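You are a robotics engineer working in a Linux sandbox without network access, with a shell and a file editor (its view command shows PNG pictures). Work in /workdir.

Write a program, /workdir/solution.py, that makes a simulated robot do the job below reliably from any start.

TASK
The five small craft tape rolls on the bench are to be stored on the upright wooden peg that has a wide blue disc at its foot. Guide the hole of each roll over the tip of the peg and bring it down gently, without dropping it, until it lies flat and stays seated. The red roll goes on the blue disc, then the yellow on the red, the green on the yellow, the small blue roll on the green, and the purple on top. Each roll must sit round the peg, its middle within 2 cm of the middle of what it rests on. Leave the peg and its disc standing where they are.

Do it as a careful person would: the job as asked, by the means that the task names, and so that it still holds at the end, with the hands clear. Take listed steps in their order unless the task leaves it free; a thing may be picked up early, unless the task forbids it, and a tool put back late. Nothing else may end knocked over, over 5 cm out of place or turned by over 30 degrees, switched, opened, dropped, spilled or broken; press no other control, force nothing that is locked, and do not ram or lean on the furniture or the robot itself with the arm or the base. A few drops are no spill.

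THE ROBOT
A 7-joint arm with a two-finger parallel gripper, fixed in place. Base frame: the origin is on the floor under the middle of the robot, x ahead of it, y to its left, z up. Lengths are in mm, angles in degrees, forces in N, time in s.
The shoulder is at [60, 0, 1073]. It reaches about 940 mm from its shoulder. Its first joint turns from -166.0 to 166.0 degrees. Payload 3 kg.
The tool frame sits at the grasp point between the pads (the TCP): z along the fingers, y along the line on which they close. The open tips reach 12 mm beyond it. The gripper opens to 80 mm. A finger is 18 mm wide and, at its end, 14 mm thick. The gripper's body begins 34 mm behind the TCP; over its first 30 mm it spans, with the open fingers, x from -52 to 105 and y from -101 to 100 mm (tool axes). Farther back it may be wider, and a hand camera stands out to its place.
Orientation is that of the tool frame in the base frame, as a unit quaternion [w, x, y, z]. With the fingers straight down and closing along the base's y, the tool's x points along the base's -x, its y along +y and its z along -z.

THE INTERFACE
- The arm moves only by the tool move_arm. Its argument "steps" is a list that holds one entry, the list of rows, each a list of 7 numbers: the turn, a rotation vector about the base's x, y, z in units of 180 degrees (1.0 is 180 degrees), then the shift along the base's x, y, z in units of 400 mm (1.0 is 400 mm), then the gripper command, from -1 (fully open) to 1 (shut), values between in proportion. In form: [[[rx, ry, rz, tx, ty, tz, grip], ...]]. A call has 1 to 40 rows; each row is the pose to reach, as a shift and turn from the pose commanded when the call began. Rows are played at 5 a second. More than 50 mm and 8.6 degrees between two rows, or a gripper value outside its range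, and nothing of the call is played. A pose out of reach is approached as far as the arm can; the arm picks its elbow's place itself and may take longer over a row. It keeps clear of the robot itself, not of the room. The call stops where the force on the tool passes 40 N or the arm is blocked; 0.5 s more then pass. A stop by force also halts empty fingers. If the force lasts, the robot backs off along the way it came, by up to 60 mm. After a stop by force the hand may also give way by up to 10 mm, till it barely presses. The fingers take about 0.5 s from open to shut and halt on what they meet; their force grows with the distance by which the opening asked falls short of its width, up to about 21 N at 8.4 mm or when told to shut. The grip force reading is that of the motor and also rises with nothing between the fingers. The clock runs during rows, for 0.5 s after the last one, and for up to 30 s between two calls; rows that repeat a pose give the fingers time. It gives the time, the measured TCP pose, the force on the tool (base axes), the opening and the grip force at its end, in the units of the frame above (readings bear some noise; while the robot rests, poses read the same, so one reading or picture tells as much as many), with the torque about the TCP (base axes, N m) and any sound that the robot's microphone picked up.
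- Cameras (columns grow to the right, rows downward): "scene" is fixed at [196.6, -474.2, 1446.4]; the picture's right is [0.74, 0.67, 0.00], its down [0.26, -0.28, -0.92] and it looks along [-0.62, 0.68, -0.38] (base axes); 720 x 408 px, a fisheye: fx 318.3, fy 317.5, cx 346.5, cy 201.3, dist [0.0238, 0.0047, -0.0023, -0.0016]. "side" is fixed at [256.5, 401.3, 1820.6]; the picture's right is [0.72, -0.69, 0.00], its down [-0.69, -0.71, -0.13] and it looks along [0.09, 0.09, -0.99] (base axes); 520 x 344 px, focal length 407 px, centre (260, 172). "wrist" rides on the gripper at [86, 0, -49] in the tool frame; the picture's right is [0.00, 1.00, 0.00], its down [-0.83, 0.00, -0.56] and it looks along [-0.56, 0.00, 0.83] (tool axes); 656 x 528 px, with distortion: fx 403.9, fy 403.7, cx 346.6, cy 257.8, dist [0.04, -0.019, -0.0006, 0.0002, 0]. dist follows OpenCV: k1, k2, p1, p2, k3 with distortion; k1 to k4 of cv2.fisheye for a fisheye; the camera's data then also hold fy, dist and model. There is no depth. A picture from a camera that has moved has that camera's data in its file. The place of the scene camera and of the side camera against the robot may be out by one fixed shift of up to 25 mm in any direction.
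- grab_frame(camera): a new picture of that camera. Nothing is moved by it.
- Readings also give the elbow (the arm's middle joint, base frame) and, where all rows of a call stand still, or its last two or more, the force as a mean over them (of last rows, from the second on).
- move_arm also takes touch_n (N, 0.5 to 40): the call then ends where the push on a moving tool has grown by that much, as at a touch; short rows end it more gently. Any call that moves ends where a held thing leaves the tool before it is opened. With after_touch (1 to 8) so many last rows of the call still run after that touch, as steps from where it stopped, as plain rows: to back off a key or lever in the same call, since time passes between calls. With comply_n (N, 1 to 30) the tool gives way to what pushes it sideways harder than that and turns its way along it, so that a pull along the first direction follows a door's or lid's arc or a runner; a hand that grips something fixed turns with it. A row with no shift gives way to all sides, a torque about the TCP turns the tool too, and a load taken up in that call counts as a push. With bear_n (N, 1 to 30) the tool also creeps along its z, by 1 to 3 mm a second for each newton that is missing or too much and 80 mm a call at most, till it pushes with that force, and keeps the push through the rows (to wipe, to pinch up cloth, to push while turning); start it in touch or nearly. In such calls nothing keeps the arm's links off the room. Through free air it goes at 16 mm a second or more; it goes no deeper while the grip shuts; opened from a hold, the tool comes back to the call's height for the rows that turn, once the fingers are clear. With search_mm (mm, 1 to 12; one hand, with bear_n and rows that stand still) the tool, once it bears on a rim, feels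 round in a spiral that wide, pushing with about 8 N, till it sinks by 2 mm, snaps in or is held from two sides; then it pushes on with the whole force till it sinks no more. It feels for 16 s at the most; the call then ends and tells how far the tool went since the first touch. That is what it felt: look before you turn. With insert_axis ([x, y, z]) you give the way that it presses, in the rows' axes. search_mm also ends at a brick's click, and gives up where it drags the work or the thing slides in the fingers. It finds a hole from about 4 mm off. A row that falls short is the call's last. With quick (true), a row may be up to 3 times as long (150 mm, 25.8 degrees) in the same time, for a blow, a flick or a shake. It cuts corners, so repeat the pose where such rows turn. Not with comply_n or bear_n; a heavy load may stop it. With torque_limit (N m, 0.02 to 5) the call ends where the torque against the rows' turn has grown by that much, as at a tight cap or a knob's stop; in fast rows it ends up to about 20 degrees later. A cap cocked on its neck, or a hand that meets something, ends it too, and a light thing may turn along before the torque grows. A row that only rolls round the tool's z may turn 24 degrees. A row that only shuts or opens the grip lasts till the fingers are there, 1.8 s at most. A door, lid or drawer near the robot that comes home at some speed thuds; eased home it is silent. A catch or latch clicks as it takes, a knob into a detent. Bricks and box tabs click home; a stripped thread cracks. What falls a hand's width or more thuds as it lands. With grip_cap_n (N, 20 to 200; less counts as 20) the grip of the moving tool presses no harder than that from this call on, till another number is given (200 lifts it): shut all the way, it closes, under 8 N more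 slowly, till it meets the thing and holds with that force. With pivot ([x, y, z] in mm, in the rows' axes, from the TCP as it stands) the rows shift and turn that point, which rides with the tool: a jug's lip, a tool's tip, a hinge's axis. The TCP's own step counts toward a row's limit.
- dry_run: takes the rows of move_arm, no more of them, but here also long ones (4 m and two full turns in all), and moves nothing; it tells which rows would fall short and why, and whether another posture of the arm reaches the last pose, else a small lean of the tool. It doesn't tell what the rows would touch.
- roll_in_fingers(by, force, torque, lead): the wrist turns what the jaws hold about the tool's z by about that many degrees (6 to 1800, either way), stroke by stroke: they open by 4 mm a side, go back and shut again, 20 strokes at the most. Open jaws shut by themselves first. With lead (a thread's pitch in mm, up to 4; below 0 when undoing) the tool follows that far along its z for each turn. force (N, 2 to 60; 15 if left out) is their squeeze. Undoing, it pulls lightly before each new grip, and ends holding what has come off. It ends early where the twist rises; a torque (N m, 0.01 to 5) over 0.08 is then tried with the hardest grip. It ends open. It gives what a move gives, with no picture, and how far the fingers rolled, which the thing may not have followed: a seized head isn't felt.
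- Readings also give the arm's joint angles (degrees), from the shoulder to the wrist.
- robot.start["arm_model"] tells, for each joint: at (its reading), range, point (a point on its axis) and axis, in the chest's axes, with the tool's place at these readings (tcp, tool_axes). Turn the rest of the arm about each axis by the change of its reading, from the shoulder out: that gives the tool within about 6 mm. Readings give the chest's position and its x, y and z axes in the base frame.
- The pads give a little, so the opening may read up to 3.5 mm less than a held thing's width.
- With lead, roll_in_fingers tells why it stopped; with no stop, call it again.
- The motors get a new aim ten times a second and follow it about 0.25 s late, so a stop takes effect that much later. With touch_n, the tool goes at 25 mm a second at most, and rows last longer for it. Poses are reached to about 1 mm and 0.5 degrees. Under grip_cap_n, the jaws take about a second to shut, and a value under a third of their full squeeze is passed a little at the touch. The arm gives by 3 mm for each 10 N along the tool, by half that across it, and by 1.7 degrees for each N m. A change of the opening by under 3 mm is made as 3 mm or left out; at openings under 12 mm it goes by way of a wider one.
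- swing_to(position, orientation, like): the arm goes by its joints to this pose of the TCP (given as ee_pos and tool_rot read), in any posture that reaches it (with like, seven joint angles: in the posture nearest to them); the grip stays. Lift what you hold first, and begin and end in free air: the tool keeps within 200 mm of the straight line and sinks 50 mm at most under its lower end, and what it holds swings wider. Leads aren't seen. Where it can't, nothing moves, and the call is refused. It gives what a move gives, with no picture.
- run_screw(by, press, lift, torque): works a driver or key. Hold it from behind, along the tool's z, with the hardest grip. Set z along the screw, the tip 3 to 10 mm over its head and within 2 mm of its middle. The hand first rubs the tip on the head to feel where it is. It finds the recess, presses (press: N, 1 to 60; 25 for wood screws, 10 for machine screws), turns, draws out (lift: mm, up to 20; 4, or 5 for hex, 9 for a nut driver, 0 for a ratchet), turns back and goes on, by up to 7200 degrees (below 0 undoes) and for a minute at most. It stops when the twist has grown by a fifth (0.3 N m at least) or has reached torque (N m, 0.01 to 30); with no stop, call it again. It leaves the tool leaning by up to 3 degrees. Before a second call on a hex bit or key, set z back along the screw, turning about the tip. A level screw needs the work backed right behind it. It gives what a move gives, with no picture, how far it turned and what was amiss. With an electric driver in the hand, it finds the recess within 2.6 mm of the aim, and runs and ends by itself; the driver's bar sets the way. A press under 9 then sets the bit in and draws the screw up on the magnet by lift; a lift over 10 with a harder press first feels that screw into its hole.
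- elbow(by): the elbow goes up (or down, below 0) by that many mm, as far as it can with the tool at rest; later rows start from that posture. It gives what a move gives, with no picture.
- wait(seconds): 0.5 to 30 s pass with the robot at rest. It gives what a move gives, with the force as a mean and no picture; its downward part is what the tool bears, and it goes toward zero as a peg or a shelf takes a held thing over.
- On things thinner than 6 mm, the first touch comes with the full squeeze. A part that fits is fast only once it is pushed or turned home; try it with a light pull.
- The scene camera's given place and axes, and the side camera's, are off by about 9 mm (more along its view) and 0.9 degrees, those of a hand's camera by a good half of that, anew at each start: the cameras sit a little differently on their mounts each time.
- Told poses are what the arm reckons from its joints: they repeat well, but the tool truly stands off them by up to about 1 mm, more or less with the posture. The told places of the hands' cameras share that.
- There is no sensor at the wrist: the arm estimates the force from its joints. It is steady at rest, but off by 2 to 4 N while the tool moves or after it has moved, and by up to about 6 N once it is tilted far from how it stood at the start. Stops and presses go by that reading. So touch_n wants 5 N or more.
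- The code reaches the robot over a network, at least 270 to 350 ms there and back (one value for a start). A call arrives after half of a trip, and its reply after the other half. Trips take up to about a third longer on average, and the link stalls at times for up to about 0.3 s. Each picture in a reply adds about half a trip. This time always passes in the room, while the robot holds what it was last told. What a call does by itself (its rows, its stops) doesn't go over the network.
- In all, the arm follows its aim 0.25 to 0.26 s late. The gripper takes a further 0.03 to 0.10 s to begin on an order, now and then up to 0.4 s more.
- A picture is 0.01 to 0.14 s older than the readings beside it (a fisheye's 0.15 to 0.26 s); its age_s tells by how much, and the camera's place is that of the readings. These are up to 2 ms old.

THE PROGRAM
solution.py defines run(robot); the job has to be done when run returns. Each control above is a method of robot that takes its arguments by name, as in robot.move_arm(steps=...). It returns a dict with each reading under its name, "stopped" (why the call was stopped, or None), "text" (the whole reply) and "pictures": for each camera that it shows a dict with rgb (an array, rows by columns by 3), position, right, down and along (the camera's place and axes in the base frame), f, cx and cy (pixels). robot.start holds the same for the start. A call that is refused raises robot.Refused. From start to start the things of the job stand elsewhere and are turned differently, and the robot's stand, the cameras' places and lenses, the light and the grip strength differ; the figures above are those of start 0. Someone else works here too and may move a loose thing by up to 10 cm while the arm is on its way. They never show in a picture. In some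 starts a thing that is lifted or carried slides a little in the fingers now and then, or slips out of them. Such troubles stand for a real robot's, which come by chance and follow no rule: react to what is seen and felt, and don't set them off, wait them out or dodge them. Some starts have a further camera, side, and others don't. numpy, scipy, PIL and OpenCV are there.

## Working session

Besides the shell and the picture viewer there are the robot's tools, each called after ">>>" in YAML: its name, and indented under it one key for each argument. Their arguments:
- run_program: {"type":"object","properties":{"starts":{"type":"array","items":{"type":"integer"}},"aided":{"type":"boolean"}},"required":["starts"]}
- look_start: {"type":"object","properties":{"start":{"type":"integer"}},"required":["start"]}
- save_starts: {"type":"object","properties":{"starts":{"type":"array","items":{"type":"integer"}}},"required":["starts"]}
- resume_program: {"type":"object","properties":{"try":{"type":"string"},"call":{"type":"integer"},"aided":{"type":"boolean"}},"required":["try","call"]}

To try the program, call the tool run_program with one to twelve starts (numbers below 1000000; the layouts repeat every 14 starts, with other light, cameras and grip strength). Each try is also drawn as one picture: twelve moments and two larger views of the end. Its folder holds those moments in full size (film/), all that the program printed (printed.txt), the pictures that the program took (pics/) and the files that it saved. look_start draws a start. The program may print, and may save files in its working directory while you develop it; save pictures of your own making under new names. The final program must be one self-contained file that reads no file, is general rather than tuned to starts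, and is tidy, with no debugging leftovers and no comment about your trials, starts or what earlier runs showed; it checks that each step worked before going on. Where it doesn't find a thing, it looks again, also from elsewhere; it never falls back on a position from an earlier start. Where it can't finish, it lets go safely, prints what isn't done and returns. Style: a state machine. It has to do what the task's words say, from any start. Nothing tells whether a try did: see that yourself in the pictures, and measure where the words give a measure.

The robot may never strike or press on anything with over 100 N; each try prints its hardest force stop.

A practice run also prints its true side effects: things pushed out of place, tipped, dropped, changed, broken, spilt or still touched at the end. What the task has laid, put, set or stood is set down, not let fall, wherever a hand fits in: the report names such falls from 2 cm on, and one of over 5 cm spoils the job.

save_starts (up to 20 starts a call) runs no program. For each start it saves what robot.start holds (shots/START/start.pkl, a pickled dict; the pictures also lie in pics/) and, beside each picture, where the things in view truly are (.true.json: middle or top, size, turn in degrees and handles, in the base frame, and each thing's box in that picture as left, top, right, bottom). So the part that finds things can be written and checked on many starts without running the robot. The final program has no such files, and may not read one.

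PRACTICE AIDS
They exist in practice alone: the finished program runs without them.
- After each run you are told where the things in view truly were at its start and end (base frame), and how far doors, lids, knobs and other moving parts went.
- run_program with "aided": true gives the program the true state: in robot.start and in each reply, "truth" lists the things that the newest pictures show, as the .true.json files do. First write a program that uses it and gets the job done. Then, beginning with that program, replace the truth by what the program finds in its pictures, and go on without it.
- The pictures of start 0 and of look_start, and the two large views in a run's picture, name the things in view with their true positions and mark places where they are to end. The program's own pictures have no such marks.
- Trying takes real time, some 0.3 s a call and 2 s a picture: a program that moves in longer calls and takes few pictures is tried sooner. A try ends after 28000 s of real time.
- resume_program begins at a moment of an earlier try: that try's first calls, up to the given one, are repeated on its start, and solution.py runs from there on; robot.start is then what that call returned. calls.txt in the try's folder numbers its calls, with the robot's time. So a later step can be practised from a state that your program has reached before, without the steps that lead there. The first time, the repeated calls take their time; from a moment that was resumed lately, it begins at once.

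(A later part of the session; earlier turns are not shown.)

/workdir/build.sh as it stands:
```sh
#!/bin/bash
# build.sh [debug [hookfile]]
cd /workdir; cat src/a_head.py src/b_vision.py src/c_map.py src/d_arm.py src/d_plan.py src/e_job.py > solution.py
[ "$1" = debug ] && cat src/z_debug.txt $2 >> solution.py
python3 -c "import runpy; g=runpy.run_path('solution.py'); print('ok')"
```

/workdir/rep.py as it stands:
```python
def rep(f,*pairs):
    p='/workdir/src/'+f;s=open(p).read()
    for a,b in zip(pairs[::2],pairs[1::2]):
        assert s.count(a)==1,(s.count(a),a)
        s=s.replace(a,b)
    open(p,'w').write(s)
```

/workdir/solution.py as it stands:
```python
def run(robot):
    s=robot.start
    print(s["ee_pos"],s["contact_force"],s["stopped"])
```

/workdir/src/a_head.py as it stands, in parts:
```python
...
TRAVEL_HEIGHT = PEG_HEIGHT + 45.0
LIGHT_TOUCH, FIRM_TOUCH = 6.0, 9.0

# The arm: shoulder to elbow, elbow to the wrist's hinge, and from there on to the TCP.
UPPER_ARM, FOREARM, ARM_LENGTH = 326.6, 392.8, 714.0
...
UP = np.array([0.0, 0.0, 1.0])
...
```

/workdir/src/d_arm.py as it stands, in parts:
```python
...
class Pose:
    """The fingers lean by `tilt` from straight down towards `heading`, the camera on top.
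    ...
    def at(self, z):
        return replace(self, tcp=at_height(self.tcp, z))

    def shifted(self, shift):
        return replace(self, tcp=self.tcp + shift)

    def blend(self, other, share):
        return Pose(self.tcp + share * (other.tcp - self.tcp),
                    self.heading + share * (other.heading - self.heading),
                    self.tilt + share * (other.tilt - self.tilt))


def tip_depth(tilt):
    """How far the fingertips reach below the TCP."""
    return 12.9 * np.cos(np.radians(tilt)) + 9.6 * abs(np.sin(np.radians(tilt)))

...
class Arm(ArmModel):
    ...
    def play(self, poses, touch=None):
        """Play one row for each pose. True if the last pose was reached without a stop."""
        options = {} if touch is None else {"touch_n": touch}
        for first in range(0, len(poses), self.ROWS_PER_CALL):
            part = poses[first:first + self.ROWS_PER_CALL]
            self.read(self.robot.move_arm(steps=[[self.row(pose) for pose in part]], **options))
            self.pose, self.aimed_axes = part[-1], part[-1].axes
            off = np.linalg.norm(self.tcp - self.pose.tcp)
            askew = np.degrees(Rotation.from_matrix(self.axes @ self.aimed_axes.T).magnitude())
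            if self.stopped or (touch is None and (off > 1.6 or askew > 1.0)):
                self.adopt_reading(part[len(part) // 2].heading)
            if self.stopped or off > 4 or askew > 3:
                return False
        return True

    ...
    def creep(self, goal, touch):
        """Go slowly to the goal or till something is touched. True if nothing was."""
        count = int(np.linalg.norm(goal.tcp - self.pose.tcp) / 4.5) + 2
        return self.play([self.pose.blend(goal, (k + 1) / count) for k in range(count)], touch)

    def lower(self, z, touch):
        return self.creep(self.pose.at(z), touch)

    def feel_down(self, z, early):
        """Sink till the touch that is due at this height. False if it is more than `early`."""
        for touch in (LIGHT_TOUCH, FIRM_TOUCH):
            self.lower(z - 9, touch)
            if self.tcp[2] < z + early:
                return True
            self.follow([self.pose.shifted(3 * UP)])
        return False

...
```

```bash
cd /workdir && python3 - <<'E'
from rep import rep
rep('a_head.py','''LIGHT_TOUCH, FIRM_TOUCH = 6.0, 9.0
''','''LIGHT_TOUCH, FIRM_TOUCH = 6.0, 9.0
CREEP_STEP, FEEL_STEP = 4.4, 1.2          # a row's length near things, and where a touch is due
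''')
rep('d_arm.py',
'''                    self.tilt + share * (other.tilt - self.tilt))
''','''                    self.tilt + share * (other.tilt - self.tilt))

    def steps_to(self, other, step):
        count = int(np.linalg.norm(other.tcp - self.tcp) / step) + 1
        return [self.blend(other, (k + 1) / count) for k in range(count)]
''',
'''        count = int(np.linalg.norm(goal.tcp - self.pose.tcp) / 4.5) + 2
        return self.play([self.pose.blend(goal, (k + 1) / count) for k in range(count)], touch)
''','''        return self.play(self.pose.steps_to(goal, CREEP_STEP), touch)
''',
'''            self.lower(z - 9, touch)
''','''            near = self.pose.at(min(self.pose.tcp[2], z + 5))
            self.play(self.pose.steps_to(near, CREEP_STEP)
                      + near.steps_to(near.at(z - 9), FEEL_STEP), touch)
''')
E
./build.sh debug
```

```text
ok
```

>>> run_program:
  starts: [56,57,66]
  aided: true

```text
start 56: the program ran to its end; ended at 426 s after 170 calls; force stops 0; side effects: none; picture: runs/031_start56/film.png
truly, at the start (base frame, mm): craft tape roll middle [350.0, 562.0, 908.0], turned 145.0 degrees; blue ring middle [467.0, 636.0, 924.0], turned -135.0 degrees; craft tape roll middle [294.0, 703.0, 908.0], turned -53.0 degrees; craft tape roll middle [432.0, 375.0, 908.0], turned 150.0 degrees; craft tape roll middle [471.0, 767.0, 908.0], turned -139.0 degrees; craft tape roll middle [513.0, 519.0, 908.0], turned -107.0 degrees
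truly, at the end (base frame, mm): craft tape roll middle [469.0, 636.0, 942.0], turned 30.0 degrees; blue ring middle [467.0, 636.0, 924.0], turned -135.0 degrees; craft tape roll middle [467.0, 636.0, 957.0], turned -72.0 degrees; craft tape roll middle [468.0, 637.0, 972.0], turned -158.0 degrees; craft tape roll middle [467.0, 636.0, 987.0], turned -139.0 degrees; craft tape roll middle [467.0, 636.0, 1002.0], turned -73.0 degrees; stacking rings middle [467.0, 636.0, 967.0], turned -135.0 degrees; badge blank middle [587.0, 318.0, 902.0], turned -45.0 degrees; blue paint dish middle [587.0, 728.0, 906.0], turned -135.0 degrees; badge press die middle [761.0, 421.0, 922.0], slid to 0.0 (shut 0.0, open 80.0); badge press lever middle [822.0, 457.0, 1144.0], turned to -0.0 degrees (shut 0.0, open 60.0); badge press ram middle [820.0, 481.0, 965.0], slid to -0.0 (shut 0.0, open 25.0); badge press middle [803.0, 463.0, 975.0], turned -45.0 degrees; flat paint brush middle [596.0, 876.0, 987.0], turned -133.0 degrees; acrylic paint bottle middle [811.0, 735.0, 947.0], turned -17.0 degrees; acrylic paint bottle middle [735.0, 812.0, 947.0], turned -36.0 degrees
truly, parts that move: badge press lever turns from 0 (shut) to 60 (open) degrees: -0 at the start, -0 to -0 on the way, -0 at the end; badge press die slides from 0 (shut) to 80 (open) mm: 0 at the start, 0 to 0 on the way, 0 at the end; badge press ram slides from 0 (shut) to 25 (open) mm: -0 at the start, -0 to -0 on the way, -0 at the end; embossing roller pattern flap turns from 0 (shut) to 110 (open) degrees: -0 at the start, -0 to -0 on the way, -0 at the end; embossing roller platform slides from 0 (shut) to 220 (open) mm: 0 at the start, 0 to 0 on the way, 0 at the end; embossing roller crank turns from 0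 (shut) to 840 (open) degrees: 0 at the start, 0 to 0 on the way, 0 at the end
Done: all five rolls are on the peg.

start 57: the program ran to its end; ended at 319 s after 135 calls; force stops 0; side effects: none; picture: runs/031_start57/film.png
truly, at the start (base frame, mm): craft tape roll middle [485.0, 479.0, 908.0], turned 33.0 degrees; blue ring middle [549.0, 554.0, 924.0], turned -135.0 degrees; craft tape roll middle [363.0, 577.0, 908.0], turned 162.0 degrees; craft tape roll middle [430.0, 379.0, 907.0], turned 171.0 degrees; craft tape roll middle [551.0, 699.0, 908.0], turned 75.0 degrees; craft tape roll middle [648.0, 441.0, 907.0], turned -135.0 degrees; badge blank middle [587.0, 318.0, 902.0], turned -45.0 degrees
truly, at the end (base frame, mm): craft tape roll middle [549.0, 554.0, 942.0], turned 33.0 degrees; blue ring middle [549.0, 554.0, 924.0], turned -135.0 degrees; craft tape roll middle [549.0, 554.0, 957.0], turned 123.0 degrees; craft tape roll middle [549.0, 555.0, 972.0], turned -126.0 degrees; craft tape roll middle [550.0, 554.0, 987.0], turned 74.0 degrees; craft tape roll middle [549.0, 555.0, 1002.0], turned -118.0 degrees; badge blank middle [587.0, 318.0, 902.0], turned -45.0 degrees; stacking rings middle [549.0, 554.0, 967.0], turned -135.0 degrees; blue paint dish middle [669.0, 646.0, 906.0], turned -135.0 degrees; badge press die middle [843.0, 339.0, 922.0], slid to 0.0 (shut 0.0, open 80.0); badge press lever middle [904.0, 375.0, 1144.0], turned to -0.0 degrees (shut 0.0, open 60.0); badge press ram middle [902.0, 399.0, 965.0], slid to 0.0 (shut 0.0, open 25.0); badge press middle [885.0, 381.0, 975.0], turned -45.0 degrees; flat paint brush middle [678.0, 794.0, 987.0], turned -133.0 degrees; comb binder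 comb lever middle [959.0, 334.0, 1018.0], turned to 0.0 degrees (shut 0.0, open 50.0); acrylic paint bottle middle [817.0, 730.0, 947.0], turned -36.0 degrees
truly, parts that move: badge press lever turns from 0 (shut) to 60 (open) degrees: -0 at the start, -0 to -0 on the way, -0 at the end; badge press die slides from 0 (shut) to 80 (open) mm: 0 at the start, 0 to 0 on the way, 0 at the end; embossing roller pattern flap turns from 0 (shut) to 110 (open) degrees: -0 at the start, -0 to -0 on the way, -0 at the end; badge press ram slides from 0 (shut) to 25 (open) mm: 0 at the start, 0 to 0 on the way, 0 at the end; comb binder comb lever turns from 0 (shut) to 50 (open) degrees: 0 at the start, 0 to 0 on the way, 0 at the end; embossing roller platform slides from 0 (shut) to 220 (open) mm: 0 at the start, 0 to 0 on the way, 0 at the end; embossing roller crank turns from 0 (shut) to 840 (open) degrees: 0 at the start, 0 to 0 on the way, 0 at the end
Done: all five rolls are on the peg.

start 66: the program ran to its end; ended at 288 s after 120 calls; force stops 0; side effects: none; picture: runs/031_start66/film.png
truly, at the start (base frame, mm): craft tape roll middle [525.0, 194.0, 908.0], turned -99.0 degrees; blue ring middle [680.0, 120.0, 924.0], turned 180.0 degrees; craft tape roll middle [472.0, 310.0, 908.0], turned -102.0 degrees; craft tape roll middle [548.0, 77.0, 907.0], turned 96.0 degrees; craft tape roll middle [642.0, 283.0, 908.0], turned 152.0 degrees; craft tape roll middle [611.0, 0.0, 908.0], turned -88.0 degrees; stacking rings middle [680.0, 120.0, 967.0], turned -180.0 degrees; embossing roller pattern flap middle [647.0, 480.0, 938.0], turned to -0.0 degrees (shut 0.0, open 110.0); embossing roller platform middle [650.0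, 480.0, 929.0], slid to 0.0 (shut 0.0, open 220.0); embossing roller crank middle [760.0, 461.0, 959.0], turned to 0.0 degrees (shut 0.0, open 840.0); embossing roller middle [760.0, 480.0, 945.0], turned -90.0 degrees
truly, at the end (base frame, mm): craft tape roll middle [681.0, 119.0, 942.0], turned 4.0 degrees; blue ring middle [680.0, 120.0, 924.0], turned 180.0 degrees; craft tape roll middle [680.0, 121.0, 957.0], turned -138.0 degrees; craft tape roll middle [681.0, 120.0, 972.0], turned 118.0 degrees; craft tape roll middle [680.0, 121.0, 987.0], turned 152.0 degrees; craft tape roll middle [680.0, 120.0, 1002.0], turned -87.0 degrees; stacking rings middle [680.0, 120.0, 967.0], turned 180.0 degrees; badge blank middle [540.0, -190.0, 902.0], turned -90.0 degrees; blue paint dish middle [830.0, 100.0, 906.0], turned -180.0 degrees; badge press die middle [736.0, -240.0, 922.0], slid to 0.0 (shut 0.0, open 80.0); badge press lever middle [804.0, -258.0, 1144.0], turned to -0.0 degrees (shut 0.0, open 60.0); badge press ram middle [820.0, -240.0, 965.0], slid to -0.0 (shut 0.0, open 25.0); badge press middle [795.0, -240.0, 975.0], turned -90.0 degrees; flat paint brush middle [941.0, 198.0, 987.0], turned -178.0 degrees; acrylic paint bottle middle [993.0, -53.0, 947.0], turned -62.0 degrees; acrylic paint bottle middle [994.0, 55.0, 947.0], turned -81.0 degrees
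truly, parts that move: embossing roller pattern flap turns from 0 (shut) to 110 (open) degrees: -0 at the start, -0 to -0 on the way, -0 at the end; embossing roller platform slides from 0 (shut) to 220 (open) mm: 0 at the start, 0 to 0 on the way, 0 at the end; embossing roller crank turns from 0 (shut) to 840 (open) degrees: 0 at the start, 0 to 0 on the way, 0 at the end; badge press lever turns from 0 (shut) to 60 (open) degrees: -0 at the start, -0 to -0 on the way, -0 at the end; badge press die slides from 0 (shut) to 80 (open) mm: 0 at the start, 0 to 0 on the way, 0 at the end; badge press ram slides from 0 (shut) to 25 (open) mm: -0 at the start, -0 to -0 on the way, -0 at the end; comb binder comb lever turns from 0 (shut) to 50 (open) degrees: 0 at the start, 0 to 0 on the way, 0 at the end
Done: all five rolls are on the peg.
```

```bash
cd /workdir && for d in runs/031_*; do echo $d; grep -E 'stopped|^RELEASE|^BLOCKED|^LOST|^LAY|^FINISH' $d/dbg.txt | sed 's/ q \[[^]]*\]//' | cut -c1-135; done
```

```text
runs/031_start56
    #23 t=60 [352.7, 557.4, 915.0] w 54.1 F [-1.8, -2.4, -0.3] stopped in row 17: TOUCH
    #33 t=88 [463.9, 637.6, 950.9] w 43.4 F [0.1, -4.1, 3.4] stopped in row 10: TOUCH
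RELEASE 0 swing -70 t50 sv-12 hold [-4.  1.  9.] 51 TRUE [469.0, 636.0, 942.0] tilt 0 tool [-3.4  0.5  9.8] 
    #45 t=120 [298.6, 699.0, 914.7] w 54.2 F [-1.0, 0.1, 0.3] stopped in row 16: TOUCH
    #54 t=141 [468.7, 630.7, 965.3] w 43.5 F [-1.8, -1.4, -0.3] stopped in row 7: TOUCH
RELEASE 1 swing -310 t50 sv0 hold [-3.4  1.1  9.9] 50 TRUE [467.0, 636.0, 957.0] tilt 0 tool [-2.8 -0.1  9.6] 
    #66 t=171 [429.9, 381.0, 915.0] w 54.6 F [0.3, -1.4, 3.7] stopped in row 15: TOUCH
    #75 t=192 [461.7, 638.2, 980.8] w 43.5 F [-0.9, -4.9, 3.7] stopped in row 5: TOUCH
RELEASE 2 swing -70 t50 sv-12 hold [-3.5  0.6  9.8] 48 TRUE [467.0, 637.0, 972.0] tilt 0 tool [-3.3  0.   9.8] 
BLOCKED 3 swing -55 t50 sv0  TRUE [434.0, 736.0, 908.0] tilt 0 tool [-127.2   -2.4  115.2] 
    #123 t=311 [430.4, 736.3, 915.7] w 53.6 F [0.7, -3.6, 2.2] stopped in row 16: TOUCH
LAY_DOWN 3 swing -60 t30 sv-3 hold [-2.6 -0.   9.7] 30 TRUE [434.0, 735.0, 908.0] tilt 0 tool [-1.8  0.4  8.9] 
    #129 t=330 [332.5, 649.8, 916.8] w 43.5 F [0.7, -0.9, 4.2] stopped in row 21: TOUCH
    #138 t=352 [330.5, 649.8, 915.5] w 53.6 F [-1.1, -2.2, 3.7] stopped in row 16: TOUCH
    #146 t=370 [463.4, 636.5, 997.4] w 43.5 F [0.1, -2.5, 3.8] stopped in row 19: TOUCH
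RELEASE 3 swing -55 t47 sv0 hold [-2.8  1.   9. ] 44 TRUE [467.0, 636.0, 988.0] tilt 3 tool [-4.4  0.6  9. ] 
    #158 t=402 [514.1, 514.3, 915.2] w 53.6 F [-1.5, -2.7, 0.9] stopped in row 16: TOUCH
    #166 t=420 [468.8, 631.6, 1010.6] w 43.5 F [-1.3, 0.2, 0.4] stopped in row 20: TOUCH
RELEASE 4 swing -305 t50 sv12 hold [-3.8  1.1  8.9] 49 TRUE [467.0, 636.0, 1002.0] tilt 0 tool [-3.5 -0.1  9.2] 
FINISH 5 swing -306 t62 sv6   mount [-0.2   2.17  0.27 -0.47  0.02 -0.29] z 899.6 cpu 25
runs/031_start57
    #20 t=51 [485.9, 474.2, 914.7] w 53.9 F [2.5, 1.6, 2.8] stopped in row 17: TOUCH
    #29 t=72 [548.7, 549.1, 950.0] w 42.7 F [2.0, 1.4, 1.8] stopped in row 11: TOUCH
RELEASE 0 swing -315 t50 sv-6 hold [-3.4  0.2  9.6] 50 TRUE [548.0, 554.0, 942.0] tilt 0 tool [-2.9 -0.4  8.9] 
    #40 t=98 [367.8, 573.8, 914.6] w 53.6 F [4.5, 0.5, 1.6] stopped in row 16: TOUCH
    #49 t=120 [550.2, 548.6, 964.9] w 42.8 F [2.5, 1.5, 2.6] stopped in row 8: TOUCH
RELEASE 1 swing -310 t50 sv-6 hold [-3.2 -0.   9.9] 51 TRUE [549.0, 554.0, 957.0] tilt 0 tool [-2.5 -0.4  9.3] 
    #62 t=152 [429.6, 383.5, 914.6] w 53.9 F [0.9, 0.1, 2.2] stopped in row 16: TOUCH
    #71 t=174 [543.4, 556.9, 980.3] w 43.3 F [-0.7, 0.7, 3.3] stopped in row 5: TOUCH
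RELEASE 2 swing -70 t50 sv-3 hold [-3.   0.4 10. ] 50 TRUE [548.0, 555.0, 972.0] tilt 0 tool [-3.1  0.1  9.2] 
    #93 t=226 [546.0, 699.6, 914.6] w 54.0 F [-0.6, 0.9, 2.7] stopped in row 17: TOUCH
    #101 t=246 [545.0, 554.1, 995.4] w 43.1 F [-1.3, 0.7, 2.9] stopped in row 22: TOUCH
RELEASE 3 swing -55 t50 sv-3 hold [-3.7 -0.2  9.3] 49 TRUE [550.0, 554.0, 987.0] tilt 0 tool [-3.2 -0.4  9.2] 
    #123 t=294 [647.4, 435.5, 914.7] w 54.0 F [2.4, 1.2, 2.0] stopped in row 16: TOUCH
    #131 t=312 [550.0, 550.2, 1010.2] w 43.3 F [3.1, 1.2, 2.5] stopped in row 19: TOUCH
RELEASE 4 swing -305 t50 sv-6 hold [-3.7  0.2  9. ] 47 TRUE [549.0, 555.0, 1002.0] tilt 0 tool [-3.1  0.1  9. ] 
FINISH 5 swing -306 t62 sv0   mount [-4.17 -1.82 -8.77  0.42 -0.05  0.03] z 899.0 cpu 15
runs/031_start66
    #17 t=42 [530.2, 196.6, 914.6] w 53.9 F [-1.3, 3.8, 2.2] stopped in row 17: TOUCH
    #26 t=66 [677.3, 125.1, 950.1] w 43.2 F [0.2, 3.4, -1.1] stopped in row 10: TOUCH
RELEASE 0 swing -71 t50 sv0 hold [-3.3 -0.5  9.6] 50 TRUE [680.0, 119.0, 942.0] tilt 0 tool [-2.   0.8 10.3] 
    #38 t=97 [472.8, 304.6, 914.7] w 54.2 F [0.3, 1.5, -0.5] stopped in row 15: TOUCH
    #47 t=119 [678.3, 116.9, 965.0] w 43.2 F [-0.5, -0.9, -1.3] stopped in row 7: TOUCH
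RELEASE 1 swing -300 t50 sv3 hold [-3.2 -0.3  9.4] 49 TRUE [680.0, 121.0, 957.0] tilt 0 tool [-3.3  0.3  8.5] 
    #58 t=144 [543.7, 73.4, 914.6] w 54.2 F [0.1, -0.6, -2.0] stopped in row 16: TOUCH
    #67 t=164 [678.6, 117.1, 980.1] w 42.6 F [-0.7, -1.2, -1.6] stopped in row 4: TOUCH
RELEASE 2 swing -305 t50 sv0 hold [-3.7 -0.   8.6] 49 TRUE [681.0, 120.0, 972.0] tilt 0 tool [-3.9  1.   8. ] 
    #78 t=189 [640.3, 278.7, 914.6] w 53.6 F [-1.0, -1.7, -0.9] stopped in row 15: TOUCH
    #86 t=209 [678.0, 116.5, 995.5] w 42.9 F [-1.1, -1.3, -2.3] stopped in row 22: TOUCH
RELEASE 3 swing -300 t50 sv0 hold [-3.5 -0.4  9.9] 48 TRUE [680.0, 121.0, 987.0] tilt 0 tool [-3.4  0.5  9.2] 
    #108 t=263 [609.9, -4.6, 914.6] w 53.9 F [0.1, -1.2, 0.1] stopped in row 15: TOUCH
    #116 t=281 [678.2, 117.2, 1009.9] w 42.6 F [-0.2, -1.2, -0.5] stopped in row 19: TOUCH
RELEASE 4 swing -300 t50 sv0 hold [-3.7  0.1  8.6] 48 TRUE [680.0, 120.0, 1002.0] tilt 0 tool [-4.   0.8  7.6] 
FINISH 5 swing -304 t62 sv0   mount [ 2.04 -1.09 -3.87 -0.36 -0.26 -0.1 ] z 899.0 cpu 15
```

```bash
cd /workdir && grep -v 'pic$' runs/031_start56/dbg.txt | grep -B16 -A4 '^BLOCKED' | cut -c1-170; python3 - <<'E'
from rep import rep
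rep('d_arm.py','''        for first in range(0, len(poses), self.ROWS_PER_CALL):
            part = poses[first:first + self.ROWS_PER_CALL]
''','''        for part in np.array_split(poses, np.ceil(len(poses) / self.ROWS_PER_CALL)):
''')
E
./build.sh; python3 - <<'E'
import sys;sys.path.insert(0,'/workdir');sys.dont_write_bytecode=True
from solution import *
p=Pose(np.zeros(3),0,50)
for n in (1,4,22,23,36,45,50):
    ps=[p.shifted(k*UP) for k in range(n)]
    print(n,[(len(x),type(x[-1]).__name__) for x in np.array_split(ps,np.ceil(n/22))])
E
awk 'length>100' solution.py; cp -r src bak/src_032; md5sum solution.py
```

```text
    #96 t=247 [426.3, 778.6, 959.0] w 79.6 q [64, 56, 1, 57, 3, 42, -189] F [-0.2, -2.1, -0.3] 
       find_disc None
       find_roll blue [471.7 766.  907.8] lean 0 score 0.93
DRAW_OUT 3 swing 7 t25 sv0  TRUE [471.0, 767.0, 908.0] tilt 0 tool [-18.8  46.   47.5] 
    #98 t=249 [426.4, 778.5, 959.1] w 79.6 q [64, 56, 1, 57, 3, 42, -189] F [-0.2, -2.3, -0.5] 
    #99 t=252 [425.9, 778.3, 922.9] w 79.6 q [65, 58, -1, 58, 6, 39, -190] F [-0.8, -1.1, 0.3] 
    #100 t=255 [387.0, 746.7, 922.4] w 79.6 q [66, 47, 0, 78, 5, 30, -189] F [-0.2, -0.4, 0.0] 
PLAN 3 swing 5 t25 sv0  TRUE [434.0, 736.0, 908.0] tilt 0 tool [-1.9 47.9 15.2] mount [-0.13  2.48  0.36 -0.43  0.02 -0.29] z 899.4 cpu 16
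HOVER 3 swing 5 t25 sv0  TRUE [434.0, 736.0, 908.0] tilt 0 tool [-1.9 47.9 15.2] 
    #101 t=260 [427.1, 732.7, 1079.0] w 79.6 q [96, 48, -42, 70, -20, 47, -104] F [-0.3, -3.7, 1.6] 
    swing_to like [84, 43, -22, 69, -38, 51, -98] swivel now 30
    #102 t=261 [427.4, 732.7, 1079.7] w 79.6 q [83, 43, -20, 68, -39, 52, -97] F [-1.1, -2.8, 1.2] 
    swing_to like [70, 41, 0, 67, -54, 57, -92] swivel now 15
    #103 t=263 [427.8, 732.7, 1079.5] w 79.6 q [70, 41, 0, 67, -54, 57, -92] F [1.2, -4.0, 1.3] 
       find_disc [468.  636.  924.5] lean 0 score 0.62
       find_roll blue [435.4 735.6 906.3] lean 0 score 1.00
BLOCKED 3 swing -55 t50 sv0  TRUE [434.0, 736.0, 908.0] tilt 0 tool [-127.2   -2.4  115.2] 
    #105 t=266 [427.7, 732.8, 1079.4] w 53.6 q [70, 41, 0, 67, -54, 57, -92] F [1.2, -4.0, 1.3] mean force: [1.12, -3.89, 1.29]
PLAN 3 swing -55 t50 sv0  TRUE [434.0, 736.0, 908.0] tilt 0 tool [-127.1   -2.2  115.2] mount [-0.13  2.47  0.35 -0.43  0.02 -0.29] z 899.4 cpu 17
LOOK_ROUND 3 swing -55 t50 sv0  TRUE [434.0, 736.0, 908.0] tilt 0 tool [-127.1   -2.2  115.2] 
    #106 t=269 [401.4, 645.1, 1269.2] w 53.6 q [55, 10, 10, 93, -37, 38, -131] F [0.1, -1.4, 0.9] 
ok
1 [(1, 'Pose')]
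4 [(4, 'Pose')]
22 [(22, 'Pose')]
23 [(12, 'Pose'), (11, 'Pose')]
36 [(18, 'Pose'), (18, 'Pose')]
45 [(15, 'Pose'), (15, 'Pose'), (15, 'Pose')]
50 [(17, 'Pose'), (17, 'Pose'), (16, 'Pose')]
c6a35548e0d4830b0743215765984fc9  solution.py
```

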